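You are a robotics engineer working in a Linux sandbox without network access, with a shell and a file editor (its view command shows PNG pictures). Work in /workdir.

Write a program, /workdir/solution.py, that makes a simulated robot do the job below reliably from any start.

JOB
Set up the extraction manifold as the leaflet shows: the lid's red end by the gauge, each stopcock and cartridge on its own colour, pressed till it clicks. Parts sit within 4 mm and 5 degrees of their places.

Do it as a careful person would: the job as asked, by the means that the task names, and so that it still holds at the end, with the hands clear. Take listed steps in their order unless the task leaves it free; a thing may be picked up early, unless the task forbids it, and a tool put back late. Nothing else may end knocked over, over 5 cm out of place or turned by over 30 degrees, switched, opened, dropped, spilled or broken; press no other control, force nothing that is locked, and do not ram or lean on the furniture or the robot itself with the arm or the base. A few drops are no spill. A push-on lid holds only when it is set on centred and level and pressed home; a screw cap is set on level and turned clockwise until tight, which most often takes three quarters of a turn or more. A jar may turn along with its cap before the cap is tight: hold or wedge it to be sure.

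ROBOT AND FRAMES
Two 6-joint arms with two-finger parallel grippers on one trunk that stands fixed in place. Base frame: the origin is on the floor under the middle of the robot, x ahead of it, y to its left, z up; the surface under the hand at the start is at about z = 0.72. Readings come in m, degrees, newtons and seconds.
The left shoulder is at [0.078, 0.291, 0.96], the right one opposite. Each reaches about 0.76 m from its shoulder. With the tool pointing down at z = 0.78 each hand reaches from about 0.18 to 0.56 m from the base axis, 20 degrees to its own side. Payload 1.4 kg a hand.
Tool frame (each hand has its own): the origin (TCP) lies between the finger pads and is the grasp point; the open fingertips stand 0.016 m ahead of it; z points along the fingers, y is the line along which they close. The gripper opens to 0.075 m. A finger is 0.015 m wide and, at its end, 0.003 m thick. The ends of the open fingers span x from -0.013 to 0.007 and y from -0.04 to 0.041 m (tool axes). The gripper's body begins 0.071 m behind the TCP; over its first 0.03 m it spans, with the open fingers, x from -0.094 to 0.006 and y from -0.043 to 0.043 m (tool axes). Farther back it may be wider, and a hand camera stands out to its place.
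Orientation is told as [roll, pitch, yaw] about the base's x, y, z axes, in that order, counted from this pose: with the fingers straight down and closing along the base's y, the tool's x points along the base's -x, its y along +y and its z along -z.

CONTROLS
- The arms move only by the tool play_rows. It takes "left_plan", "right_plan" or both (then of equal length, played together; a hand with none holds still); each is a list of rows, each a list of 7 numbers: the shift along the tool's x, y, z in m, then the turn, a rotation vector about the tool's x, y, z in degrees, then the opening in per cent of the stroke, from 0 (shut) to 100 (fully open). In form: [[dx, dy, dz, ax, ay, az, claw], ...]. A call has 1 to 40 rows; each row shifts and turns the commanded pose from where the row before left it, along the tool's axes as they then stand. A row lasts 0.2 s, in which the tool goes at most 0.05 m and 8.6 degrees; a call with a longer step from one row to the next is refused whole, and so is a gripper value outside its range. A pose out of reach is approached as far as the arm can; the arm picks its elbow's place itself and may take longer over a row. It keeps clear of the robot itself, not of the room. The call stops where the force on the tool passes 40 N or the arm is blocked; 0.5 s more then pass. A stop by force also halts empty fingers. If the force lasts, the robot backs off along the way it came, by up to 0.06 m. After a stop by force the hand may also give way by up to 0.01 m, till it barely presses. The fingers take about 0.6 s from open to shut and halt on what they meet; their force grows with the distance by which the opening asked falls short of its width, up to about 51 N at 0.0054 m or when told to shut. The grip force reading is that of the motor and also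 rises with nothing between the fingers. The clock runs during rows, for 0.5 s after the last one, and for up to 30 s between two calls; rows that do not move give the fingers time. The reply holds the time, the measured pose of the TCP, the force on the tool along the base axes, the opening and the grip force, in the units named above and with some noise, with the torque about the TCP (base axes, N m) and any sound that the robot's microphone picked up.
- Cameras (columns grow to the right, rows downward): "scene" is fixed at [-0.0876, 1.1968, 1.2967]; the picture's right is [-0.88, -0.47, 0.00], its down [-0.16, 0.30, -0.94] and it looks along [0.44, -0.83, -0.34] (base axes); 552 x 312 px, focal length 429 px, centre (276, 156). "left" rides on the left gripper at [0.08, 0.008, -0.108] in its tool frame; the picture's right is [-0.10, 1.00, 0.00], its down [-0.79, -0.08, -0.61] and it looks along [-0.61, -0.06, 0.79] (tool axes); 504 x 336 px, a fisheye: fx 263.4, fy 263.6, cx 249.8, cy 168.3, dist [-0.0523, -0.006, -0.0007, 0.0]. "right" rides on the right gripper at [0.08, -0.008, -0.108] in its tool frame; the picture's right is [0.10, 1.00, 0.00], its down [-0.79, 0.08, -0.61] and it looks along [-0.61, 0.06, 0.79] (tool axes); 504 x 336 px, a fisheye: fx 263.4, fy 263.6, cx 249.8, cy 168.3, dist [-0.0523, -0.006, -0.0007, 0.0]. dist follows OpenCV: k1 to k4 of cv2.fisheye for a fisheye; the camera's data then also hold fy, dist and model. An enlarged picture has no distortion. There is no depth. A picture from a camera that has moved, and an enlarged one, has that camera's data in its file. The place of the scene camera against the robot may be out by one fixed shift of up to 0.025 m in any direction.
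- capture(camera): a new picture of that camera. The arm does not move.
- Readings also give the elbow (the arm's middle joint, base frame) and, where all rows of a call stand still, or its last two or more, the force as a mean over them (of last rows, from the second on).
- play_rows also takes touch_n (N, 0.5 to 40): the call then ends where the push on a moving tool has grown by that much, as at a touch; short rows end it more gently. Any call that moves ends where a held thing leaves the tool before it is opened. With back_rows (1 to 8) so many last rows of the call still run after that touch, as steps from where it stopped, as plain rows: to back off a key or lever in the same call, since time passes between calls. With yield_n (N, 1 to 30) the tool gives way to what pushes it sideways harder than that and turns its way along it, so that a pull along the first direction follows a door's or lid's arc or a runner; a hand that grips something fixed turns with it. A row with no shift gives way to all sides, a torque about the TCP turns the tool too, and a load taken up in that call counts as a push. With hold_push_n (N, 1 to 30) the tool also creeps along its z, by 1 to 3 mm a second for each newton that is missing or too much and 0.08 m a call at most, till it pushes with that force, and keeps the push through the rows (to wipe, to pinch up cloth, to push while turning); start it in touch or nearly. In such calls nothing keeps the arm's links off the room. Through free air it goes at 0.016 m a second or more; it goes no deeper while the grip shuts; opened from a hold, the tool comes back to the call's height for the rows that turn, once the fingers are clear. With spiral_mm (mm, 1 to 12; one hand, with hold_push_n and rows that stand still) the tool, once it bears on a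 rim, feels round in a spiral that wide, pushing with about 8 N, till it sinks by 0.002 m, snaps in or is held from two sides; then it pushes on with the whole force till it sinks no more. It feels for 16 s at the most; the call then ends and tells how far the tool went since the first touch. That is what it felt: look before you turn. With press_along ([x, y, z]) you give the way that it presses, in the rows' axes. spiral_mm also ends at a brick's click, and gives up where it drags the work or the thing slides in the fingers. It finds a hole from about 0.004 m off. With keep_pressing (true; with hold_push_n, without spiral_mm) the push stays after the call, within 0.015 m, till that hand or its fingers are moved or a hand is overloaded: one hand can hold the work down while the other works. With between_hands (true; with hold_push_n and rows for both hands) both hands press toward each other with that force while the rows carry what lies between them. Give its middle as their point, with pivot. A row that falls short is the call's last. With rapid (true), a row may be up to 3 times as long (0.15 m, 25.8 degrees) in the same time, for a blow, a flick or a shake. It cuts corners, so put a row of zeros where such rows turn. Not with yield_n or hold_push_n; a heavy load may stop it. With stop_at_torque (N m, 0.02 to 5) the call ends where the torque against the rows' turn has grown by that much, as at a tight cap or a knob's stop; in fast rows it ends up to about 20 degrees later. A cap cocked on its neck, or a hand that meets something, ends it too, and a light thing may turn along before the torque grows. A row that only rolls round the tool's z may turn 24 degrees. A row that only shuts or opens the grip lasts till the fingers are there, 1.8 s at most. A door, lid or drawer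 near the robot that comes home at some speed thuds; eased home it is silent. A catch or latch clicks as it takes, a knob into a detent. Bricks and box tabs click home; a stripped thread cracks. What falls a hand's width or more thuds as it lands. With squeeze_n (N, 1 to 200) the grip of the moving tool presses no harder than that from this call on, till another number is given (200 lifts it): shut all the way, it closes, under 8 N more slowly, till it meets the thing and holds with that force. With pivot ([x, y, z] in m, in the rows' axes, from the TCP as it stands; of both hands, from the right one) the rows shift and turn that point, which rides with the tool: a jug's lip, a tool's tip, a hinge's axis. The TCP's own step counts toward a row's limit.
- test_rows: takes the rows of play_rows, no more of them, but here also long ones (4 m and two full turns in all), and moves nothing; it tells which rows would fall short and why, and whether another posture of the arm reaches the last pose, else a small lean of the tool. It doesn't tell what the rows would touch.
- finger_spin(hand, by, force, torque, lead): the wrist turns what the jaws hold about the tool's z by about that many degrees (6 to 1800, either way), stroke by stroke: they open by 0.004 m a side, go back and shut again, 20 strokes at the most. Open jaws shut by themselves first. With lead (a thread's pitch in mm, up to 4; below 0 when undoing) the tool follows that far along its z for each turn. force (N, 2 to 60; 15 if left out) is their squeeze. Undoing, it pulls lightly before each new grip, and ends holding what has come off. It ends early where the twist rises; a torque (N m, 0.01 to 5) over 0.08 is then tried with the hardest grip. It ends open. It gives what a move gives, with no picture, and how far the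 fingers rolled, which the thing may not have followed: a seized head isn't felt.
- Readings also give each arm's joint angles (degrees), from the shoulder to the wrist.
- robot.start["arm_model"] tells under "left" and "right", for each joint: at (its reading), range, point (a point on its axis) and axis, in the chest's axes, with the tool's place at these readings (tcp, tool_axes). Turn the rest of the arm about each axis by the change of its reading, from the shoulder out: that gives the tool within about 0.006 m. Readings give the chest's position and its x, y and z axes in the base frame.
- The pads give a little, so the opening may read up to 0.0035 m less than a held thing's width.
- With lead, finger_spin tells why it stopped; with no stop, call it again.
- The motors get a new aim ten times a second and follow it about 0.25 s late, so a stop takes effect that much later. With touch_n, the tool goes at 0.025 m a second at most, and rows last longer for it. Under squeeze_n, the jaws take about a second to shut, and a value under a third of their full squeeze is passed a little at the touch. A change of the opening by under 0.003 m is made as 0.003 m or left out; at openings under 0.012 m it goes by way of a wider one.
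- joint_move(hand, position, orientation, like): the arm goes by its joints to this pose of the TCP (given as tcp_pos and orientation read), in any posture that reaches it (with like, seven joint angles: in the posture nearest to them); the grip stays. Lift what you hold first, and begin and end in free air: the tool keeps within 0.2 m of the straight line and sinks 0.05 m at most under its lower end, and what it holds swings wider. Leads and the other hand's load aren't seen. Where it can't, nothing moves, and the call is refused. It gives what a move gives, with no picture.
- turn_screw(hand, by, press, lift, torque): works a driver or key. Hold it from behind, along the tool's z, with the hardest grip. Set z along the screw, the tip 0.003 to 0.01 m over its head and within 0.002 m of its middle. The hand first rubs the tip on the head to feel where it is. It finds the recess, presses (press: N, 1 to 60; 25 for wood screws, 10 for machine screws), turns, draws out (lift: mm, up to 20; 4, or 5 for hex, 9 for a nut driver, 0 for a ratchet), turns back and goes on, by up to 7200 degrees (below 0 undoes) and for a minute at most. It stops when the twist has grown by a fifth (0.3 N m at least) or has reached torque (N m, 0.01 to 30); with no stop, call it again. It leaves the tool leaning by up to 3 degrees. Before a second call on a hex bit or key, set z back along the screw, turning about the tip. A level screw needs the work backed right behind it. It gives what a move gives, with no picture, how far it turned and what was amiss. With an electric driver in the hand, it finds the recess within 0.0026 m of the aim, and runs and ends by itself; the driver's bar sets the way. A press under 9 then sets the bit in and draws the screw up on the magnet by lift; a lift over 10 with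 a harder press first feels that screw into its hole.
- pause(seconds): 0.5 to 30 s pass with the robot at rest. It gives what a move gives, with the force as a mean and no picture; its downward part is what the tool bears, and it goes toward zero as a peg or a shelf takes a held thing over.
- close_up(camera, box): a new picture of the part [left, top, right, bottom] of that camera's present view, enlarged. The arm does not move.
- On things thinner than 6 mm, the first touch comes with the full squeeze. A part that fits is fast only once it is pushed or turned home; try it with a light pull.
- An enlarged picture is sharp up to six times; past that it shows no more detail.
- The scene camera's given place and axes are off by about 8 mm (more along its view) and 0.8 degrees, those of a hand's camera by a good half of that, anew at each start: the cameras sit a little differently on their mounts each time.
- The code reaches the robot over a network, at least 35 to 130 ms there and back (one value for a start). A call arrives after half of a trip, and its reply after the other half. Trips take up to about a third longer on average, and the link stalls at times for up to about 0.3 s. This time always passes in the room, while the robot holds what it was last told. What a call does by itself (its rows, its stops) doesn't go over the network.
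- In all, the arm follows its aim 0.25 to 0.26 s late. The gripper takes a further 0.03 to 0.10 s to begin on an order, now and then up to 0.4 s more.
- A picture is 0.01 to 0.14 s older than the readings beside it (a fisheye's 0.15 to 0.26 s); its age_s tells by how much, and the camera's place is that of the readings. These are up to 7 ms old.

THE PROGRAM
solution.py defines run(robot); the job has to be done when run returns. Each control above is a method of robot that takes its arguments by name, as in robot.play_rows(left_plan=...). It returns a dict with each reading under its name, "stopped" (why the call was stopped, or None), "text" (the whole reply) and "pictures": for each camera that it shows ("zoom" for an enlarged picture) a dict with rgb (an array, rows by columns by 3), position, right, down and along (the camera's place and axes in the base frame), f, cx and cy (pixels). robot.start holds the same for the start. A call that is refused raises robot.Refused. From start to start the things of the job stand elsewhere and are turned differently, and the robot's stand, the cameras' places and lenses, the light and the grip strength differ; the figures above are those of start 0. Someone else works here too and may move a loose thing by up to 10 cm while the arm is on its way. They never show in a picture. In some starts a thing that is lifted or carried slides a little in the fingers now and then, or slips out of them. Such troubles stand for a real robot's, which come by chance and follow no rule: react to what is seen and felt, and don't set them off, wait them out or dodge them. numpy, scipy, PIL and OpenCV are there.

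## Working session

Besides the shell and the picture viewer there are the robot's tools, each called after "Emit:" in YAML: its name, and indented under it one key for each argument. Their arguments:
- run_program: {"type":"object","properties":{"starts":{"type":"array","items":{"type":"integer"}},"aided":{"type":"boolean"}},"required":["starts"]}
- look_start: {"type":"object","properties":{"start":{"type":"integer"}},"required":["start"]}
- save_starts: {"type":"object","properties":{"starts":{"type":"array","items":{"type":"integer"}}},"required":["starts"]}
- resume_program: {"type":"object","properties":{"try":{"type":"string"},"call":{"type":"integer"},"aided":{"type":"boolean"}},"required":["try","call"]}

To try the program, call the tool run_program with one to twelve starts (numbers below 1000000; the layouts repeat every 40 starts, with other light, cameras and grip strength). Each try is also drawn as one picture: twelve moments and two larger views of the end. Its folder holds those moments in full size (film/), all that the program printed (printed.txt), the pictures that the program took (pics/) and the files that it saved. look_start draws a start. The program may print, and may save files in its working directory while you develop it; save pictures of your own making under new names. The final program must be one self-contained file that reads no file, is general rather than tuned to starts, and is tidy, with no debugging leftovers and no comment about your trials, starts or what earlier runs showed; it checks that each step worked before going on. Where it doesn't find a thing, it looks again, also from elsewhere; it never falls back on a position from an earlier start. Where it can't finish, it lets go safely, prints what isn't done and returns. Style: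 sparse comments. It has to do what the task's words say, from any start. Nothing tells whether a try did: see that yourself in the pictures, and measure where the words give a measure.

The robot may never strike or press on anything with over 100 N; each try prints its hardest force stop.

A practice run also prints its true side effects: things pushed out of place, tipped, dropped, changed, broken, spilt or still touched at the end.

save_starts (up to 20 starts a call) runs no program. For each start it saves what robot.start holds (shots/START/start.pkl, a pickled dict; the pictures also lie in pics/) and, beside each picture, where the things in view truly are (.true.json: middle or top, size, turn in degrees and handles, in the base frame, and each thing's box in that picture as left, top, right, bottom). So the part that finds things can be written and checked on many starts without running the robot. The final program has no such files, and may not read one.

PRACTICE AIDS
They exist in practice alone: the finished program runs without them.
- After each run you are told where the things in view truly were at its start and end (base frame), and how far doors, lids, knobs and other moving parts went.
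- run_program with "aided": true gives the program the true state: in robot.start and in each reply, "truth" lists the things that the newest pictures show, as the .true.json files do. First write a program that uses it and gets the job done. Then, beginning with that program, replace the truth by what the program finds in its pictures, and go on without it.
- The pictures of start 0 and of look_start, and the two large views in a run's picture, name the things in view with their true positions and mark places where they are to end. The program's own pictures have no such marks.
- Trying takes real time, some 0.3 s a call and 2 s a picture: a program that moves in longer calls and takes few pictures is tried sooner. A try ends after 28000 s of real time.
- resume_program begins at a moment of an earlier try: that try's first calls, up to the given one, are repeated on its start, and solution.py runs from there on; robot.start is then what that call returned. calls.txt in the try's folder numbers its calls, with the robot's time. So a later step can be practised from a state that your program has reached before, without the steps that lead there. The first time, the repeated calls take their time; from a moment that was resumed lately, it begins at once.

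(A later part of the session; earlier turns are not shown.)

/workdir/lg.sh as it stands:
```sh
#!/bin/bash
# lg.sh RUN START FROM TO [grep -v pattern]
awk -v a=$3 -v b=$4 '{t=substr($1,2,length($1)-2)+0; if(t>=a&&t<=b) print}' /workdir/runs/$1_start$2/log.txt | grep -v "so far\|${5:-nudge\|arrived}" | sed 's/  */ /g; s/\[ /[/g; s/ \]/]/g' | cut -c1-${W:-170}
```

Emit:
run_program:
  starts: [20,21,22,23,24,25,26,27,28,29,30,31]

```text
start 20: the program ran to its end; ended at 1450 s after 969 calls; force stops 0; side effects: none; picture: runs/023_start20/film.png
truly, at the start (base frame, m): vacuum tank middle [0.523, 0.148, 0.779], turned 150.0 degrees; vial carrier middle [0.617, 0.445, 0.753], turned -85.0 degrees; collection vial middle [0.472, 0.502, 0.773], turned -88.0 degrees; collection vial middle [0.473, 0.462, 0.773], turned -88.0 degrees; collection vial middle [0.475, 0.422, 0.773], turned -88.0 degrees; collection vial middle [0.477, 0.382, 0.773], turned -88.0 degrees; collection vial middle [0.478, 0.342, 0.773], turned -88.0 degrees; collection vial middle [0.48, 0.302, 0.773], turned -88.0 degrees; manifold lid middle [0.622, -0.226, 0.736], turned 89.0 degrees; red stopcock middle [0.338, -0.195, 0.728], turned -165.0 degrees; orange stopcock middle [0.352, -0.06, 0.726], turned 8.0 degrees; yellow stopcock middle [0.399, -0.278, 0.726], turned -164.0 degrees; green stopcock middle [0.415, -0.105, 0.749], turned -90.0 degrees; blue stopcock middle [0.415, -0.065, 0.749], turned -90.0 degrees; purple stopcock middle [0.38, -0.217, 0.726], turned 166.0 degrees; red cartridge middle [0.466, -0.079, 0.728], turned -169.0 degrees
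truly, at the end (base frame, m): vacuum tank middle [0.523, 0.148, 0.779], turned 150.0 degrees; vial carrier middle [0.507, 0.144, 0.762], turned 150.0 degrees; collection vial middle [0.583, 0.099, 0.78], turned -143.0 degrees; collection vial middle [0.552, 0.117, 0.78], turned -142.0 degrees; collection vial middle [0.491, 0.153, 0.78], turned -127.0 degrees; collection vial middle [0.521, 0.135, 0.78], turned -120.0 degrees; collection vial middle [0.431, 0.188, 0.78], turned -113.0 degrees; collection vial middle [0.461, 0.171, 0.78], turned -106.0 degrees; manifold lid middle [0.509, 0.143, 0.846], turned 149.0 degrees; red stopcock middle [0.586, 0.1, 0.874], turned 149.0 degrees; orange stopcock middle [0.556, 0.118, 0.874], turned 150.0 degrees; yellow stopcock middle [0.526, 0.136, 0.874], turned 150.0 degrees; green stopcock middle [0.496, 0.154, 0.874], turned 149.0 degrees; blue stopcock middle [0.465, 0.172, 0.874], turned 149.0 degrees; purple stopcock middle [0.435, 0.19, 0.874], turned 151.0 degrees; red cartridge middle [0.585, 0.098, 0.922], turned 120.0 degrees
DONE 1450

start 21: the program ran to its end; ended at 1810 s after 1044 calls; force stops 1, the hardest at 40 N; side effects: none; picture: runs/023_start21/film.png
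truly, at the start (base frame, m): vacuum tank middle [0.422, 0.147, 0.779], turned 1.0 degrees; vial carrier middle [0.545, 0.526, 0.753], turned -69.0 degrees; collection vial middle [0.414, 0.506, 0.773], turned -87.0 degrees; collection vial middle [0.416, 0.466, 0.773], turned -87.0 degrees; collection vial middle [0.418, 0.426, 0.773], turned -87.0 degrees; collection vial middle [0.42, 0.386, 0.773], turned -87.0 degrees; collection vial middle [0.422, 0.346, 0.773], turned -87.0 degrees; collection vial middle [0.424, 0.306, 0.773], turned -87.0 degrees; manifold lid middle [0.66, -0.129, 0.736], turned -74.0 degrees; red stopcock middle [0.421, -0.177, 0.728], turned 97.0 degrees; orange stopcock middle [0.368, 0.044, 0.728], turned 147.0 degrees; yellow stopcock middle [0.402, -0.23, 0.726], turned 164.0 degrees; green stopcock middle [0.282, -0.08, 0.728], turned -106.0 degrees; blue stopcock middle [0.54, 0.045, 0.728], turned 63.0 degrees; purple stopcock middle [0.303, -0.218, 0.726], turned -43.0 degrees; red cartridge middle [0.504, -0.125, 0.728], turned 0.0 degrees
truly, at the end (base frame, m): vacuum tank middle [0.422, 0.148, 0.779], turned 2.0 degrees; vial carrier middle [0.432, 0.16, 0.762], turned -178.0 degrees; collection vial middle [0.519, 0.163, 0.78], turned -119.0 degrees; collection vial middle [0.344, 0.157, 0.78], turned -141.0 degrees; collection vial middle [0.485, 0.163, 0.78], turned -125.0 degrees; collection vial middle [0.45, 0.16, 0.78], turned -96.0 degrees; collection vial middle [0.415, 0.16, 0.78], turned -110.0 degrees; collection vial middle [0.38, 0.159, 0.78], turned -103.0 degrees; manifold lid middle [0.431, 0.16, 0.846], turned 2.0 degrees; red stopcock middle [0.344, 0.154, 0.874], turned 2.0 degrees; orange stopcock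 middle [0.395, 0.099, 0.726], turned -88.0 degrees; yellow stopcock middle [0.414, 0.156, 0.874], turned 2.0 degrees; green stopcock middle [0.449, 0.158, 0.874], turned 2.0 degrees; blue stopcock middle [0.484, 0.159, 0.874], turned 2.0 degrees; purple stopcock middle [0.518, 0.16, 0.874], turned 1.0 degrees; red cartridge middle [0.343, 0.157, 0.922], turned -140.0 degrees
FAILED not in place: orange stopcock
DONE 1810

start 22: the program ran to its end; ended at 1599 s after 1091 calls; force stops 0; side effects: none; picture: runs/023_start22/film.png
truly, at the start (base frame, m): vacuum tank middle [0.479, 0.302, 0.779], turned 1.0 degrees; vial carrier middle [0.52, 0.624, 0.753], turned 84.0 degrees; collection vial middle [0.387, 0.727, 0.773], turned -110.0 degrees; collection vial middle [0.373, 0.689, 0.773], turned -110.0 degrees; collection vial middle [0.36, 0.651, 0.773], turned -110.0 degrees; collection vial middle [0.346, 0.614, 0.773], turned -110.0 degrees; collection vial middle [0.333, 0.576, 0.773], turned -110.0 degrees; collection vial middle [0.319, 0.539, 0.773], turned -110.0 degrees; manifold lid middle [0.634, 0.031, 0.736], turned -100.0 degrees; red stopcock middle [0.304, 0.046, 0.726], turned -68.0 degrees; orange stopcock middle [0.312, 0.264, 0.728], turned 9.0 degrees; yellow stopcock middle [0.329, -0.069, 0.728], turned 81.0 degrees; green stopcock middle [0.292, 0.108, 0.728], turned -139.0 degrees; blue stopcock middle [0.365, 0.135, 0.749], turned -90.0 degrees; purple stopcock middle [0.314, -0.02, 0.726], turned -170.0 degrees; red cartridge middle [0.5, 0.099, 0.729], turned 89.0 degrees
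truly, at the end (base frame, m): vacuum tank middle [0.479, 0.302, 0.779], turned 1.0 degrees; vial carrier middle [0.487, 0.314, 0.762], turned 1.0 degrees; collection vial middle [0.505, 0.316, 0.78], turned -172.0 degrees; collection vial middle [0.575, 0.315, 0.78], turned -172.0 degrees; collection vial middle [0.54, 0.315, 0.78], turned -165.0 degrees; collection vial middle [0.469, 0.314, 0.78], turned -165.0 degrees; collection vial middle [0.435, 0.314, 0.78], turned -165.0 degrees; collection vial middle [0.399, 0.312, 0.78], turned -158.0 degrees; manifold lid middle [0.49, 0.313, 0.846], turned 1.0 degrees; red stopcock middle [0.403, 0.309, 0.874], turned 1.0 degrees; orange stopcock middle [0.438, 0.309, 0.874], turned 1.0 degrees; yellow stopcock middle [0.473, 0.31, 0.874], turned 0.0 degrees; green stopcock middle [0.508, 0.31, 0.874], turned 0.0 degrees; blue stopcock middle [0.543, 0.311, 0.874], turned 1.0 degrees; purple stopcock middle [0.578, 0.311, 0.874], turned 2.0 degrees; red cartridge middle [0.403, 0.311, 0.922], turned -27.0 degrees
DONE 1599

start 23: the program ran to its end; ended at 1650 s after 1098 calls; force stops 0; side effects: none; picture: runs/023_start23/film.png
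truly, at the start (base frame, m): vacuum tank middle [0.406, 0.21, 0.779], turned 14.0 degrees; vial carrier middle [0.544, 0.457, 0.753], turned 95.0 degrees; collection vial middle [0.376, 0.615, 0.773], turned -79.0 degrees; collection vial middle [0.384, 0.576, 0.773], turned -79.0 degrees; collection vial middle [0.392, 0.536, 0.773], turned -79.0 degrees; collection vial middle [0.4, 0.497, 0.773], turned -79.0 degrees; collection vial middle [0.407, 0.458, 0.773], turned -79.0 degrees; collection vial middle [0.415, 0.419, 0.773], turned -79.0 degrees; manifold lid middle [0.632, -0.081, 0.736], turned -111.0 degrees; red stopcock middle [0.315, -0.095, 0.749], turned -90.0 degrees; orange stopcock middle [0.269, 0.019, 0.726], turned 149.0 degrees; yellow stopcock middle [0.253, -0.218, 0.728], turned -94.0 degrees; green stopcock middle [0.274, -0.088, 0.728], turned 168.0 degrees; blue stopcock middle [0.38, 0.034, 0.726], turned 41.0 degrees; purple stopcock middle [0.285, -0.132, 0.726], turned -12.0 degrees; red cartridge middle [0.57, -0.019, 0.729], turned 63.0 degrees
truly, at the end (base frame, m): vacuum tank middle [0.406, 0.21, 0.779], turned 14.0 degrees; vial carrier middle [0.412, 0.224, 0.762], turned -167.0 degrees; collection vial middle [0.326, 0.205, 0.78], turned -144.0 degrees; collection vial middle [0.361, 0.211, 0.78], turned -141.0 degrees; collection vial middle [0.497, 0.242, 0.78], turned -122.0 degrees; collection vial middle [0.394, 0.22, 0.78], turned -123.0 degrees; collection vial middle [0.43, 0.227, 0.78], turned -122.0 degrees; collection vial middle [0.463, 0.234, 0.78], turned -62.0 degrees; manifold lid middle [0.412, 0.224, 0.846], turned 14.0 degrees; red stopcock middle [0.328, 0.2, 0.874], turned 13.0 degrees; orange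 stopcock middle [0.362, 0.209, 0.874], turned 14.0 degrees; yellow stopcock middle [0.396, 0.217, 0.874], turned 14.0 degrees; green stopcock middle [0.43, 0.225, 0.874], turned 12.0 degrees; blue stopcock middle [0.464, 0.233, 0.874], turned 13.0 degrees; purple stopcock middle [0.498, 0.242, 0.874], turned 13.0 degrees; red cartridge middle [0.327, 0.203, 0.922], turned -50.0 degrees
DONE 1650

start 24: the program ran to its end; ended at 1405 s after 927 calls; force stops 0; side effects: none; picture: runs/023_start24/film.png
truly, at the start (base frame, m): vacuum tank middle [0.507, 0.095, 0.779], turned -90.0 degrees; vial carrier middle [0.58, 0.413, 0.753], turned -84.0 degrees; collection vial middle [0.412, 0.501, 0.773], turned -102.0 degrees; collection vial middle [0.404, 0.462, 0.773], turned -102.0 degrees; collection vial middle [0.396, 0.423, 0.773], turned -102.0 degrees; collection vial middle [0.388, 0.383, 0.773], turned -102.0 degrees; collection vial middle [0.38, 0.344, 0.773], turned -102.0 degrees; collection vial middle [0.372, 0.305, 0.773], turned -102.0 degrees; manifold lid middle [0.668, -0.186, 0.736], turned -99.0 degrees; red stopcock middle [0.331, -0.194, 0.726], turned -172.0 degrees; orange stopcock middle [0.36, 0.102, 0.728], turned 96.0 degrees; yellow stopcock middle [0.362, -0.343, 0.728], turned -121.0 degrees; green stopcock middle [0.309, -0.112, 0.728], turned 6.0 degrees; blue stopcock middle [0.365, -0.115, 0.749], turned -90.0 degrees; purple stopcock middle [0.283, -0.182, 0.726], turned 60.0 degrees; red cartridge middle [0.483, -0.064, 0.729], turned 134.0 degrees
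truly, at the end (base frame, m): vacuum tank middle [0.507, 0.095, 0.779], turned -90.0 degrees; vial carrier middle [0.516, 0.086, 0.762], turned -90.0 degrees; collection vial middle [0.515, -0.002, 0.78], turned -157.0 degrees; collection vial middle [0.516, 0.174, 0.78], turned -120.0 degrees; collection vial middle [0.517, 0.139, 0.78], turned -143.0 degrees; collection vial middle [0.517, 0.104, 0.78], turned -135.0 degrees; collection vial middle [0.515, 0.068, 0.78], turned -143.0 degrees; collection vial middle [0.516, 0.034, 0.78], turned -128.0 degrees; manifold lid middle [0.519, 0.084, 0.846], turned -90.0 degrees; red stopcock middle [0.516, 0.172, 0.874], turned -92.0 degrees; orange stopcock middle [0.516, 0.137, 0.874], turned -90.0 degrees; yellow stopcock middle [0.516, 0.102, 0.874], turned -89.0 degrees; green stopcock middle [0.516, 0.067, 0.874], turned -91.0 degrees; blue stopcock middle [0.516, 0.032, 0.874], turned -90.0 degrees; purple stopcock middle [0.516, -0.003, 0.874], turned -90.0 degrees; red cartridge middle [0.519, 0.172, 0.922], turned 114.0 degrees
DONE 1405

start 25: the program ran to its end; ended at 1743 s after 1102 calls; force stops 0; side effects: none; picture: runs/023_start25/film.png
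truly, at the start (base frame, m): vacuum tank middle [0.59, 0.114, 0.779], turned -94.0 degrees; vial carrier middle [0.557, 0.406, 0.753], turned -77.0 degrees; collection vial middle [0.362, 0.4, 0.773], turned -81.0 degrees; collection vial middle [0.369, 0.361, 0.773], turned -81.0 degrees; collection vial middle [0.375, 0.321, 0.773], turned -81.0 degrees; collection vial middle [0.382, 0.282, 0.773], turned -81.0 degrees; collection vial middle [0.388, 0.242, 0.773], turned -81.0 degrees; collection vial middle [0.395, 0.203, 0.773], turned -81.0 degrees; manifold lid middle [0.704, -0.279, 0.736], turned -93.0 degrees; red stopcock middle [0.341, -0.199, 0.726], turned 49.0 degrees; orange stopcock middle [0.436, -0.06, 0.728], turned -35.0 degrees; yellow stopcock middle [0.415, -0.325, 0.749], turned -90.0 degrees; green stopcock middle [0.334, -0.088, 0.728], turned 179.0 degrees; blue stopcock middle [0.341, -0.155, 0.726], turned 135.0 degrees; purple stopcock middle [0.346, -0.278, 0.726], turned 176.0 degrees; red cartridge middle [0.476, -0.167, 0.729], turned 73.0 degrees
truly, at the end (base frame, m): vacuum tank middle [0.59, 0.114, 0.779], turned -94.0 degrees; vial carrier middle [0.599, 0.102, 0.762], turned -94.0 degrees; collection vial middle [0.594, 0.015, 0.78], turned -116.0 degrees; collection vial middle [0.606, 0.188, 0.78], turned -102.0 degrees; collection vial middle [0.603, 0.155, 0.78], turned -102.0 degrees; collection vial middle [0.601, 0.119, 0.78], turned -99.0 degrees; collection vial middle [0.598, 0.084, 0.78], turned -86.0 degrees; collection vial middle [0.596, 0.05, 0.78], turned -101.0 degrees; manifold lid middle [0.6, 0.103, 0.846], turned -95.0 degrees; red stopcock middle [0.604, 0.191, 0.874], turned -95.0 degrees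; orange stopcock middle [0.601, 0.156, 0.874], turned -95.0 degrees; yellow stopcock middle [0.598, 0.121, 0.874], turned -95.0 degrees; green stopcock middle [0.596, 0.086, 0.874], turned -95.0 degrees; blue stopcock middle [0.593, 0.051, 0.874], turned -94.0 degrees; purple stopcock middle [0.591, 0.018, 0.874], turned -119.0 degrees; red cartridge middle [0.607, 0.191, 0.922], turned -158.0 degrees
DONE 1743

start 26: the program ran to its end; ended at 1438 s after 996 calls; force stops 0; side effects: none; picture: runs/023_start26/film.png
truly, at the start (base frame, m): vacuum tank middle [0.462, 0.214, 0.779], turned -10.0 degrees; vial carrier middle [0.557, 0.531, 0.753], turned 115.0 degrees; collection vial middle [0.427, 0.557, 0.773], turned -116.0 degrees; collection vial middle [0.409, 0.521, 0.773], turned -116.0 degrees; collection vial middle [0.392, 0.485, 0.773], turned -116.0 degrees; collection vial middle [0.375, 0.449, 0.773], turned -116.0 degrees; collection vial middle [0.357, 0.413, 0.773], turned -116.0 degrees; collection vial middle [0.34, 0.377, 0.773], turned -116.0 degrees; manifold lid middle [0.658, -0.03, 0.736], turned -31.0 degrees; red stopcock middle [0.298, 0.013, 0.728], turned -2.0 degrees; orange stopcock middle [0.411, 0.06, 0.726], turned -15.0 degrees; yellow stopcock middle [0.413, -0.204, 0.728], turned -92.0 degrees; green stopcock middle [0.365, -0.005, 0.749], turned -90.0 degrees; blue stopcock middle [0.305, 0.075, 0.728], turned 164.0 degrees; purple stopcock middle [0.406, -0.087, 0.728], turned -154.0 degrees; red cartridge middle [0.463, 0.015, 0.763], turned -90.0 degrees
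truly, at the end (base frame, m): vacuum tank middle [0.462, 0.214, 0.779], turned -10.0 degrees; vial carrier middle [0.472, 0.222, 0.762], turned 171.0 degrees; collection vial middle [0.558, 0.208, 0.78], turned -159.0 degrees; collection vial middle [0.385, 0.236, 0.78], turned -152.0 degrees; collection vial middle [0.419, 0.231, 0.78], turned -152.0 degrees; collection vial middle [0.454, 0.225, 0.78], turned -145.0 degrees; collection vial middle [0.489, 0.22, 0.78], turned -144.0 degrees; collection vial middle [0.523, 0.213, 0.78], turned -137.0 degrees; manifold lid middle [0.473, 0.224, 0.846], turned -10.0 degrees; red stopcock middle [0.387, 0.236, 0.874], turned -9.0 degrees; orange stopcock middle [0.421, 0.23, 0.874], turned -9.0 degrees; yellow stopcock middle [0.456, 0.224, 0.874], turned -10.0 degrees; green stopcock middle [0.49, 0.218, 0.874], turned -9.0 degrees; blue stopcock middle [0.525, 0.212, 0.874], turned -9.0 degrees; purple stopcock middle [0.559, 0.206, 0.874], turned -8.0 degrees; red cartridge middle [0.387, 0.239, 0.922], turned -58.0 degrees
DONE 1438

start 27: the program ran to its end; ended at 1818 s after 1213 calls; force stops 0; side effects: none; picture: runs/023_start27/film.png
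truly, at the start (base frame, m): vacuum tank middle [0.508, 0.25, 0.779], turned 180.0 degrees; vial carrier middle [0.535, 0.483, 0.753], turned -105.0 degrees; collection vial middle [0.417, 0.64, 0.773], turned -102.0 degrees; collection vial middle [0.409, 0.601, 0.773], turned -102.0 degrees; collection vial middle [0.401, 0.561, 0.773], turned -102.0 degrees; collection vial middle [0.393, 0.522, 0.773], turned -102.0 degrees; collection vial middle [0.385, 0.483, 0.773], turned -102.0 degrees; collection vial middle [0.377, 0.444, 0.773], turned -102.0 degrees; manifold lid middle [0.65, -0.028, 0.736], turned -130.0 degrees; red stopcock middle [0.414, -0.059, 0.728], turned 6.0 degrees; orange stopcock middle [0.342, 0.123, 0.728], turned 48.0 degrees; yellow stopcock middle [0.387, -0.186, 0.728], turned 73.0 degrees; green stopcock middle [0.413, 0.011, 0.728], turned 29.0 degrees; blue stopcock middle [0.298, 0.048, 0.728], turned -26.0 degrees; purple stopcock middle [0.313, -0.042, 0.726], turned 174.0 degrees; red cartridge middle [0.469, 0.008, 0.763], turned -89.0 degrees
truly, at the end (base frame, m): vacuum tank middle [0.508, 0.25, 0.779], turned 180.0 degrees; vial carrier middle [0.496, 0.24, 0.762], turned 179.0 degrees; collection vial middle [0.584, 0.238, 0.78], turned -158.0 degrees; collection vial middle [0.513, 0.24, 0.78], turned -153.0 degrees; collection vial middle [0.548, 0.24, 0.78], turned -150.0 degrees; collection vial middle [0.479, 0.24, 0.78], turned -180.0 degrees; collection vial middle [0.443, 0.24, 0.78], turned -136.0 degrees; collection vial middle [0.409, 0.241, 0.78], turned -136.0 degrees; manifold lid middle [0.498, 0.24, 0.846], turned 180.0 degrees; red stopcock middle [0.586, 0.242, 0.874], turned 176.0 degrees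; orange stopcock middle [0.553, 0.24, 0.874], turned 104.0 degrees; yellow stopcock middle [0.516, 0.242, 0.874], turned -180.0 degrees; green stopcock middle [0.481, 0.242, 0.874], turned -180.0 degrees; blue stopcock middle [0.446, 0.243, 0.874], turned 179.0 degrees; purple stopcock middle [0.411, 0.243, 0.874], turned 179.0 degrees; red cartridge middle [0.586, 0.239, 0.922], turned 87.0 degrees
DONE 1818

start 28: the program ran to its end; ended at 386 s after 273 calls; force stops 0; side effects: none; picture: runs/023_start28/film.png
truly, at the start (base frame, m): vacuum tank middle [0.551, 0.129, 0.779], turned -5.0 degrees; vial carrier middle [0.628, 0.408, 0.753], turned 68.0 degrees; collection vial middle [0.504, 0.483, 0.773], turned -93.0 degrees; collection vial middle [0.501, 0.443, 0.773], turned -93.0 degrees; collection vial middle [0.499, 0.403, 0.773], turned -93.0 degrees; collection vial middle [0.497, 0.363, 0.773], turned -93.0 degrees; collection vial middle [0.494, 0.324, 0.773], turned -93.0 degrees; collection vial middle [0.492, 0.284, 0.773], turned -93.0 degrees; manifold lid middle [0.755, -0.158, 0.736], turned 92.0 degrees; red stopcock middle [0.506, -0.25, 0.728], turned 21.0 degrees; orange stopcock middle [0.369, 0.034, 0.726], turned -97.0 degrees; yellow stopcock middle [0.35, -0.248, 0.728], turned -140.0 degrees; green stopcock middle [0.354, -0.168, 0.728], turned 89.0 degrees; blue stopcock middle [0.465, -0.119, 0.728], turned 81.0 degrees; purple stopcock middle [0.415, -0.235, 0.749], turned -90.0 degrees; red cartridge middle [0.561, -0.021, 0.763], turned -105.0 degrees
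truly, at the end (base frame, m): vacuum tank middle [0.551, 0.129, 0.779], turned -5.0 degrees; vial carrier middle [0.56, 0.142, 0.762], turned -5.0 degrees; collection vial middle [0.648, 0.134, 0.78], turned -176.0 degrees; collection vial middle [0.612, 0.137, 0.78], turned -125.0 degrees; collection vial middle [0.543, 0.144, 0.78], turned -117.0 degrees; collection vial middle [0.578, 0.141, 0.78], turned -125.0 degrees; collection vial middle [0.472, 0.15, 0.78], turned -110.0 degrees; collection vial middle [0.508, 0.145, 0.78], turned -110.0 degrees; manifold lid middle [0.755, -0.158, 0.736], turned 92.0 degrees; red stopcock middle [0.506, -0.25, 0.728], turned 21.0 degrees; orange stopcock middle [0.369, 0.034, 0.726], turned -97.0 degrees; yellow stopcock middle [0.35, -0.248, 0.728], turned -140.0 degrees; green stopcock middle [0.354, -0.168, 0.728], turned 89.0 degrees; blue stopcock middle [0.465, -0.119, 0.728], turned 81.0 degrees; purple stopcock middle [0.415, -0.235, 0.749], turned -90.0 degrees; red cartridge middle [0.561, -0.021, 0.763], turned -105.0 degrees
FAILED not in place: lid
DONE 386

start 29: the program ran to its end; ended at 397 s after 284 calls; force stops 0; side effects: none; picture: runs/023_start29/film.png
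truly, at the start (base frame, m): vacuum tank middle [0.45, 0.155, 0.779], turned -180.0 degrees; vial carrier middle [0.512, 0.397, 0.753], turned 95.0 degrees; collection vial middle [0.411, 0.503, 0.773], turned -87.0 degrees; collection vial middle [0.413, 0.463, 0.773], turned -87.0 degrees; collection vial middle [0.415, 0.423, 0.773], turned -87.0 degrees; collection vial middle [0.417, 0.383, 0.773], turned -87.0 degrees; collection vial middle [0.419, 0.344, 0.773], turned -87.0 degrees; collection vial middle [0.421, 0.304, 0.773], turned -87.0 degrees; manifold lid middle [0.738, -0.08, 0.736], turned 90.0 degrees; red stopcock middle [0.285, -0.239, 0.726], turned 171.0 degrees; orange stopcock middle [0.468, 0.032, 0.728], turned 86.0 degrees; yellow stopcock middle [0.354, -0.32, 0.728], turned -23.0 degrees; green stopcock middle [0.309, -0.142, 0.728], turned -28.0 degrees; blue stopcock middle [0.307, -0.026, 0.728], turned 54.0 degrees; purple stopcock middle [0.317, -0.251, 0.726], turned -118.0 degrees; red cartridge middle [0.415, -0.117, 0.729], turned -96.0 degrees
truly, at the end (base frame, m): vacuum tank middle [0.45, 0.155, 0.779], turned -180.0 degrees; vial carrier middle [0.438, 0.142, 0.762], turned 0.0 degrees; collection vial middle [0.526, 0.141, 0.78], turned -127.0 degrees; collection vial middle [0.35, 0.141, 0.78], turned -127.0 degrees; collection vial middle [0.49, 0.142, 0.78], turned -134.0 degrees; collection vial middle [0.455, 0.141, 0.78], turned -127.0 degrees; collection vial middle [0.42, 0.142, 0.78], turned -120.0 degrees; collection vial middle [0.385, 0.142, 0.78], turned -112.0 degrees; manifold lid middle [0.738, -0.08, 0.736], turned 90.0 degrees; red stopcock middle [0.285, -0.239, 0.726], turned 171.0 degrees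; orange stopcock middle [0.468, 0.032, 0.728], turned 86.0 degrees; yellow stopcock middle [0.354, -0.32, 0.728], turned -23.0 degrees; green stopcock middle [0.309, -0.142, 0.728], turned -28.0 degrees; blue stopcock middle [0.307, -0.026, 0.728], turned 54.0 degrees; purple stopcock middle [0.317, -0.251, 0.726], turned -118.0 degrees; red cartridge middle [0.415, -0.117, 0.729], turned -96.0 degrees
FAILED not in place: lid
DONE 397

start 30: the program ran to its end; ended at 1551 s after 1007 calls; force stops 0; side effects: none; picture: runs/023_start30/film.png
truly, at the start (base frame, m): vacuum tank middle [0.546, 0.122, 0.779], turned -97.0 degrees; vial carrier middle [0.47, 0.398, 0.753], turned 80.0 degrees; collection vial middle [0.331, 0.421, 0.773], turned -87.0 degrees; collection vial middle [0.333, 0.381, 0.773], turned -87.0 degrees; collection vial middle [0.336, 0.341, 0.773], turned -87.0 degrees; collection vial middle [0.338, 0.301, 0.773], turned -87.0 degrees; collection vial middle [0.34, 0.261, 0.773], turned -87.0 degrees; collection vial middle [0.342, 0.221, 0.773], turned -87.0 degrees; manifold lid middle [0.621, -0.182, 0.736], turned -82.0 degrees; red stopcock middle [0.406, -0.249, 0.726], turned -157.0 degrees; orange stopcock middle [0.375, -0.027, 0.728], turned 92.0 degrees; yellow stopcock middle [0.328, -0.378, 0.728], turned -164.0 degrees; green stopcock middle [0.283, -0.183, 0.728], turned -46.0 degrees; blue stopcock middle [0.315, -0.016, 0.726], turned -27.0 degrees; purple stopcock middle [0.299, -0.249, 0.726], turned -73.0 degrees; red cartridge middle [0.478, -0.126, 0.763], turned -91.0 degrees
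truly, at the end (base frame, m): vacuum tank middle [0.546, 0.123, 0.779], turned -97.0 degrees; vial carrier middle [0.555, 0.113, 0.762], turned -97.0 degrees; collection vial middle [0.545, 0.026, 0.78], turned -149.0 degrees; collection vial middle [0.549, 0.06, 0.78], turned -133.0 degrees; collection vial middle [0.553, 0.095, 0.78], turned -127.0 degrees; collection vial middle [0.56, 0.164, 0.78], turned -113.0 degrees; collection vial middle [0.558, 0.13, 0.78], turned -104.0 degrees; collection vial middle [0.565, 0.2, 0.78], turned -75.0 degrees; manifold lid middle [0.555, 0.111, 0.846], turned -97.0 degrees; red stopcock middle [0.563, 0.198, 0.874], turned -99.0 degrees; orange stopcock middle [0.559, 0.164, 0.874], turned -98.0 degrees; yellow stopcock middle [0.554, 0.129, 0.874], turned -98.0 degrees; green stopcock middle [0.55, 0.094, 0.874], turned -98.0 degrees; blue stopcock middle [0.545, 0.059, 0.874], turned -96.0 degrees; purple stopcock middle [0.541, 0.025, 0.874], turned -98.0 degrees; red cartridge middle [0.566, 0.198, 0.922], turned -45.0 degrees
DONE 1551

start 31: the program ran to its end; ended at 1458 s after 978 calls; force stops 0; side effects: none; picture: runs/023_start31/film.png
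truly, at the start (base frame, m): vacuum tank middle [0.472, 0.24, 0.779], turned 168.0 degrees; vial carrier middle [0.588, 0.559, 0.753], turned -106.0 degrees; collection vial middle [0.406, 0.616, 0.773], turned -108.0 degrees; collection vial middle [0.394, 0.578, 0.773], turned -108.0 degrees; collection vial middle [0.382, 0.54, 0.773], turned -108.0 degrees; collection vial middle [0.37, 0.502, 0.773], turned -108.0 degrees; collection vial middle [0.357, 0.463, 0.773], turned -108.0 degrees; collection vial middle [0.345, 0.425, 0.773], turned -108.0 degrees; manifold lid middle [0.695, 0.016, 0.736], turned -92.0 degrees; red stopcock middle [0.312, -0.11, 0.728], turned 35.0 degrees; orange stopcock middle [0.351, 0.115, 0.728], turned -160.0 degrees; yellow stopcock middle [0.358, -0.197, 0.727], turned 154.0 degrees; green stopcock middle [0.308, 0.065, 0.728], turned 179.0 degrees; blue stopcock middle [0.38, 0.008, 0.749], turned -94.0 degrees; purple stopcock middle [0.326, -0.013, 0.726], turned 25.0 degrees; red cartridge middle [0.436, -0.046, 0.728], turned -9.0 degrees
truly, at the end (base frame, m): vacuum tank middle [0.472, 0.24, 0.779], turned 168.0 degrees; vial carrier middle [0.458, 0.231, 0.762], turned 168.0 degrees; collection vial middle [0.51, 0.219, 0.78], turned -162.0 degrees; collection vial middle [0.543, 0.212, 0.78], turned -162.0 degrees; collection vial middle [0.475, 0.226, 0.78], turned -155.0 degrees; collection vial middle [0.44, 0.234, 0.78], turned -155.0 degrees; collection vial middle [0.406, 0.242, 0.78], turned -148.0 degrees; collection vial middle [0.372, 0.249, 0.78], turned -140.0 degrees; manifold lid middle [0.46, 0.232, 0.846], turned 168.0 degrees; red stopcock middle [0.546, 0.217, 0.874], turned 168.0 degrees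; orange stopcock middle [0.511, 0.224, 0.874], turned 172.0 degrees; yellow stopcock middle [0.477, 0.231, 0.874], turned 168.0 degrees; green stopcock middle [0.443, 0.239, 0.874], turned 169.0 degrees; blue stopcock middle [0.409, 0.246, 0.874], turned 168.0 degrees; purple stopcock middle [0.375, 0.253, 0.874], turned 167.0 degrees; red cartridge middle [0.545, 0.214, 0.922], turned -91.0 degrees
DONE 1458
```

```bash
cd /workdir && W=1500 python3 sm.py 023 21 25 27 28 29
```

```text
S21: |c02@38 l0^,,,,,*OK |v05@113 l0^.*OK |v05@156 l0^.*OK |v05@191 l0^.*OK |v05@235 l15^.*OK |v05@280 l15^.*OK |v05@326 l30^.*OK |l02@369 [can't be reached] |l02@369 [can't be reached] |l42@369 [can't be reached]? l55^ <stopped in row 7 (left hand)>OK |rs05@496 r-60^.* l30^.OK |os05@585 r-60^ <heard: thud> <stopped in row 6 (right hand> [stopcock left fingers]? [can't be reached] |ys05@628 r120^ l70^.* l0^.OK |gs05@754 r80^.* l0^.OK |bs05@837 [can't be reached] |ps05@837 r-75^ l70^.* l15^.OK |os05@955 [can't be reached] |bs05@955 [can't be reached] |os46@955 [can't be reached]? [can't be reached] <stopped in row 10 (right han> [arm was stopped on its] [can't be reached]? [can't be reached]?? [can't be reached] [is not where it was]??? [can't be reached] |bs46@1223 [can't be reached]? l-50^.* l15^.OK |os34@1376 [can't be reached] |rc05@1408 r-90 r105^ l62^.OK |yc05@1497 l-42^.OK |gc05@1543 r-50^.* l-42^.OK |bc05@1635 [can't be reached] |pc05@1635 l-42^.OK |bc05@1684 l-42 r-42^.* l-42^.OK END@1810 cpu366
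S25: |c02@41 l0^,,,,,*OK |v05@108 r45^.*OK |v05@180 l30^.*OK |v05@231 l30^.*OK |v05@269 l30^.*OK |v05@316 l30^.*OK |v05@355 l45^.*OK |l02@410 [can't be reached] |l02@410 [can't be reached] |l42@410 [can't be reached]? r55^OK |rs05@548 r80^ <stopped in row 4 (right hand>.* l30^.OK |os05@660 r90^.* l30^.OK |ys05@759 l62^. <stopped in row 4 (left hand)>OK |gs05@819 l90^.. [did not go right down] r70^.* l30^.OK |bs05@1007 r80 r70^.* l45^. <stopped in row 4 (left hand)>OK |ps05@1104 r70 r62^ <stopped in row 23 (right han> [stopcock left fingers]? r70^.OK |rc05@1222 r-50^ l62^.OK |oc05@1301 r-75^ l62^..OK |yc05@1399 r132^ l62^.OK |gc05@1480 r90^. <stopped in row 4 (right hand>OK |bc05@1528 r70 [fingers landed on some]?? r70 [is not where it was]? r80^. <stopped in row 4 (right hand>OK |pc05@1625 r-42^ l70 l62^..OK END@1743 cpu165
S27: |c02@39 l10^,,,,,*OK |v05@113 l0^.*OK |v05@158 l0^.*OK |v05@195 l0^.*OK |v05@233 l15^.*OK |v05@275 l15^.*OK |v05@310 l30^.*OK |l02@346 r50^ l10^OK |rs05@462 l-60^..* l30^.* l30^.OK |os05@621? l90 r90 [fingers landed on some]? r90^.* l30^ [fingers did not close ] l45^ [fingers did not close ] l30 [is not where it was]? l45 l30 <heard: thud>^ [fingers did not close ] l30 [is not where it was]? l90^.OK |ys05@878 l-60^.* l30^.OK |gs05@971 r-75^ l70^.* l30^..* l0^..OK |bs05@1179 r90^.* l15^.OK |ps05@1283 r70^.* l15^.OK |rc05@1380 l-30^.OK |oc05@1424 r-50^.* l-30^.OK |yc05@1517 r120^ l-42^.OK |gc05@1596? r-42^.* l-42^.OK |bc05@1707 l-42^.OK |pc05@1758 l-42^.OK END@1818 cpu205
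S28: |c02@42 l40^,,,,,*OK |v05@114 l30^.*OK |v05@157 l15^.*OK |v05@197 l30^.*OK |v05@234 l30^..*OK |v05@293 l30^.*OK |v05@329 l45^.*OK |l02@372 [can't be reached] |l02@372 [can't be reached] |l42@372 [can't be reached] |l32@372 [can't be reached] END@386 cpu47
S29: |c02@40 l0 [is not where it was]? l20^,,,,,*OK |v05@134 l15^.*OK |v05@181 l15^.*OK |v05@226 l15^.*OK |v05@262 l15^.*OK |v05@304 l15^.*OK |v05@344 l30^.*OK |l02@384 [can't be reached] |l02@384 [can't be reached] |l42@384 [can't be reached] |l32@384 [can't be reached] END@397 cpu55
```

View /workdir/runs/023_start21/film.png

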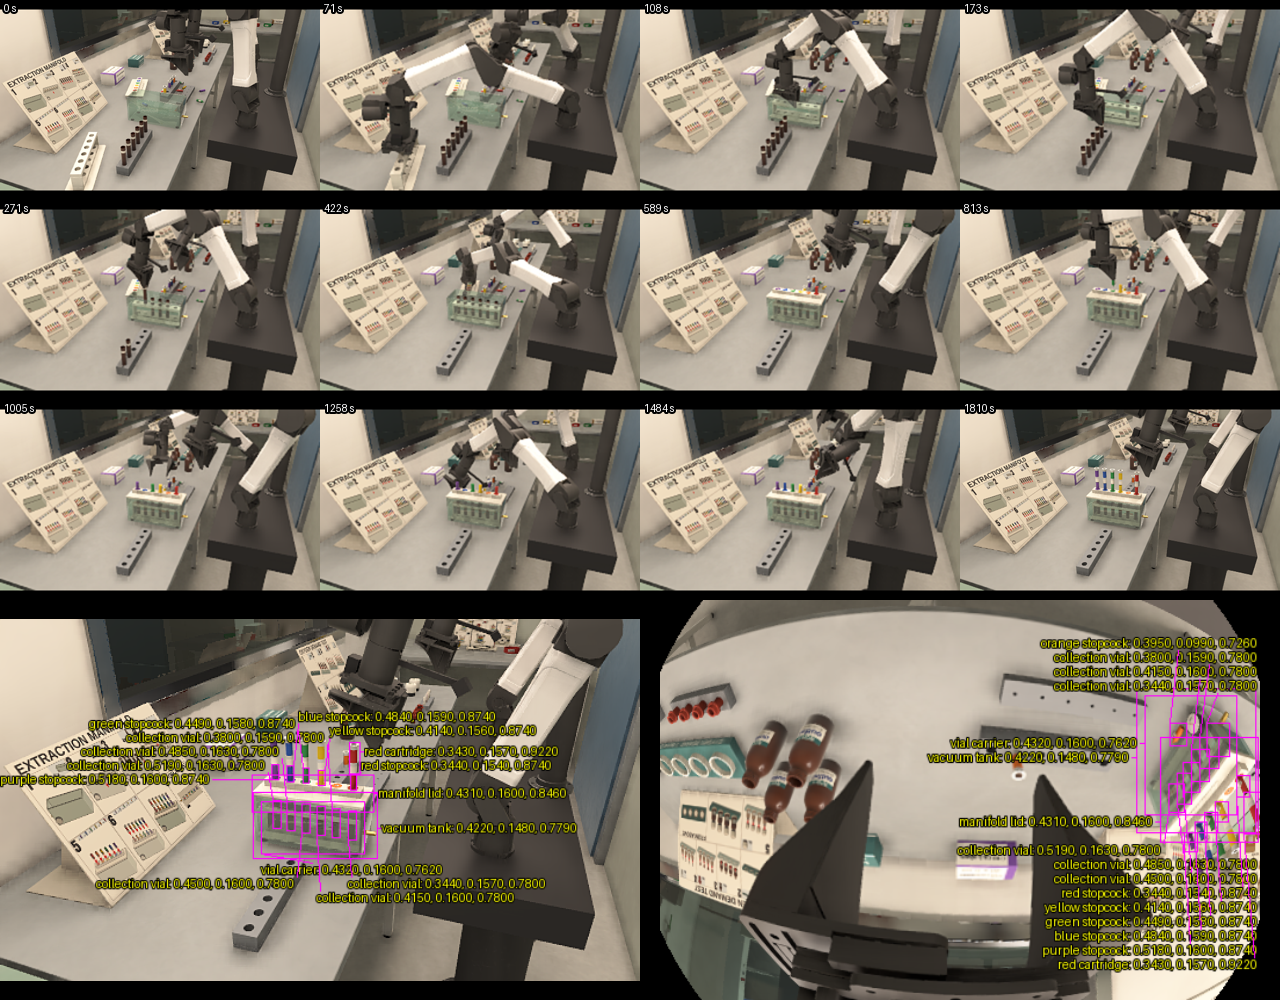

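```bash
cd /workdir && ./lg.sh 023 21 585 630 | cut -c1-200; echo ....; ./lg.sh 023 21 955 1225 | cut -c1-200 | grep -v "travel\|arrived\|watch" | head -70
```

```text
[585] CHECKPOINT red stopcock call 419 cpu 66 wall 799
[585] == orange stopcock 0 5
[585] leg right 6.137 tilt -60 [9.19 -5.3 45.73] w0.013 to lid [0.37 0.17 0.85]
[585] travel left 7 [25. -22. 112. 75. 90. 0.]
[589] travel right 11 [47.81 33.81 109.31 7.95 83.87 -10.11]
[592] fit69 spot orange stopcock q0.78 [2.93 3.11 0.25] [-1.04 -2.43 -0.34]
[594] fit70 spot orange stopcock q0.77 0.79/217 0.76/220 [0.45 0.24 0.15] [-0.04 -0.07 -0.12]
[598] aimed 3 [0.65 1.59] [-0.01 -0.2 0.76]
[600] aimed 1 [0.52 -0.35] [-0.49 0.21 0.07]
[603] shut 0.0122 [-1.68 -0. -1.76] 0.3645
[605] fit71 hold orange stopcock q0.37 [0.46 -1.77 1.72] [-9.55 -10.51 -4.14]
[605] seat 0.7739 lid -15 0
[605] travel left 6 [0. -22. 112. 75. 90. 0.]
[607] travel right 27 [38.73 59.87 55.53 48.67 33.45 102.77]
[610] SAYS heard: thud
[610] SAYS stopped in row 6 (right hand): the held thing left the tool; the commanded pose is now the measured one
[610] anchored right True [-0.06 -0.12 0.06 -0.23 0. 0.07]
[610] anchored left True [-0.08 -0.11 0.13 0.17 -0.11 -0.15]
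[610] TROUBLE the stopcock left the fingers [0.36 0.06 0.89]
[613] watch right -0.5362
[613] travel right 17 [55.19 53.12 43.23 80.76 98.83 -103.96]
[617] watch right -0.485
[617] travel right 30 [45.9 49.39 50.24 80.83 78.83 97.01]
[624] watch right -0.2243
[624] travel right 15 [38.26 42.92 61.26 76.96 76.89 -2.9]
[628] fit72 search orange stopcock q0.71 0.72/20 0.90/19 [87.1 53.41 -167.62] [-93.18 -47.63 -34.45]
[628] STUCK the orange stopcock can't be reached
[628] == yellow stopcock 0 5
[628] leg right 9.411 tilt 120 [9.8 4.06 28.77] w0.013 to None [0.34 0.05 0.73]
[628] travel right 11 [7.49 30.22 114.21 26.2 61.44 -64.8]
....
[955] CHECKPOINT purple stopcock call 659 cpu 115 wall 1316
[955] == orange stopcock 0 5
[955] STUCK the orange stopcock can't be reached
[955] == blue stopcock 0 5
[955] STUCK the blue stopcock can't be reached
[955] == orange stopcock 4 6.5
[955] STUCK the orange stopcock can't be reached
[987] anchored right True [0.07 -0.53 0.79 -0.33 0.45 -0.1]
[989] fit112 spot orange stopcock q0.83 [1.26 -2.02 -1.96] [19.05 -0.72 -0.99]
[999] shoved orange stopcock [-0.98 -0.17 0.] 0.05 [-43.11 -9.18 1.96]
[1014] fit113 search orange stopcock q0.69 0.63/31 0.87/30 [16.46 1.44 -1.94] [128.5 -1.6 0.88]
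[1014] STUCK the orange stopcock can't be reached
[1043] SAYS stopped in row 10 (right hand): the force on the tool passed its limit at 40 N (the readings are from after the stop); the commanded pose is now the measured 
[1043] anchored right True [0.05 -0.09 -0.23 -1.09 -0.04 -0.46]
[1043] anchored left True [-0.14 -0.32 0.39 -0.31 -0.09 -0.02]
[1043] TROUBLE the arm was stopped on its way [0.42 0.11 0.73]
[1047] STUCK the orange stopcock can't be reached
[1073] anchored right True [0.27 -0.33 0.24 -0.35 0.69 -0.07]
[1075] fit114 spot orange stopcock q0.90 [-0.89 -4.34 0.36] [12.89 0.3 -0.37]
[1084] shoved orange stopcock [-0.98 -0.17 0.] 0.05 [-47.72 -9.73 -0.13]
[1096] fit115 search orange stopcock q0.74 0.76/26 0.88/23 [25.43 17.72 -0.33] [-2.22 -0.24 -15.17]
[1096] STUCK the orange stopcock can't be reached
[1128] fit116 spot orange stopcock q0.78 [-0.67 -4.81 2.86] [2.07 -0.69 0.12]
[1138] shoved orange stopcock [0.34 0.94 0.] 0.035 [13.01 29.95 1.57]
[1148] fit117 search orange stopcock q0.32 0.26/5 0.55/3 0.43/10 [-48.43 14.22 125.44] [-3.01 179.69 -7.74]
[1163] fit118 search orange stopcock q0.44 0.66/10 [-34.99 18.94 125.56] [-22.4 -0.3 16.93]
[1163] STUCK the orange stopcock can't be reached
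[1186] fit119 spot orange stopcock q0.00 [0. 0. 0.] [-155.66 -5.28 -8.85]
[1186] TROUBLE the orange stopcock is not where it was [0.38 0.16 0.85]
[1198] fit120 search orange stopcock q0.25 0.65/3 0.30/1 [-9.99 -3.41 -0.] [-51.91 162.71 -42.66]
[1212] fit121 search orange stopcock q0.17 0.17/37 0.07/31 0.26/40 [-7.13 -1.8 22.71] [122.74 16.31 -117.39]
[1223] fit122 search orange stopcock q0.71 0.71/24 0.85/27 [16.63 -48.45 -124.43] [24.8 5.7 1.75]
[1223] STUCK the orange stopcock can't be reached
[1223] STUCK the orange stopcock can't be reached
[1223] == blue stopcock 4 6.5
[1223] STUCK the blue stopcock can't be reached
```

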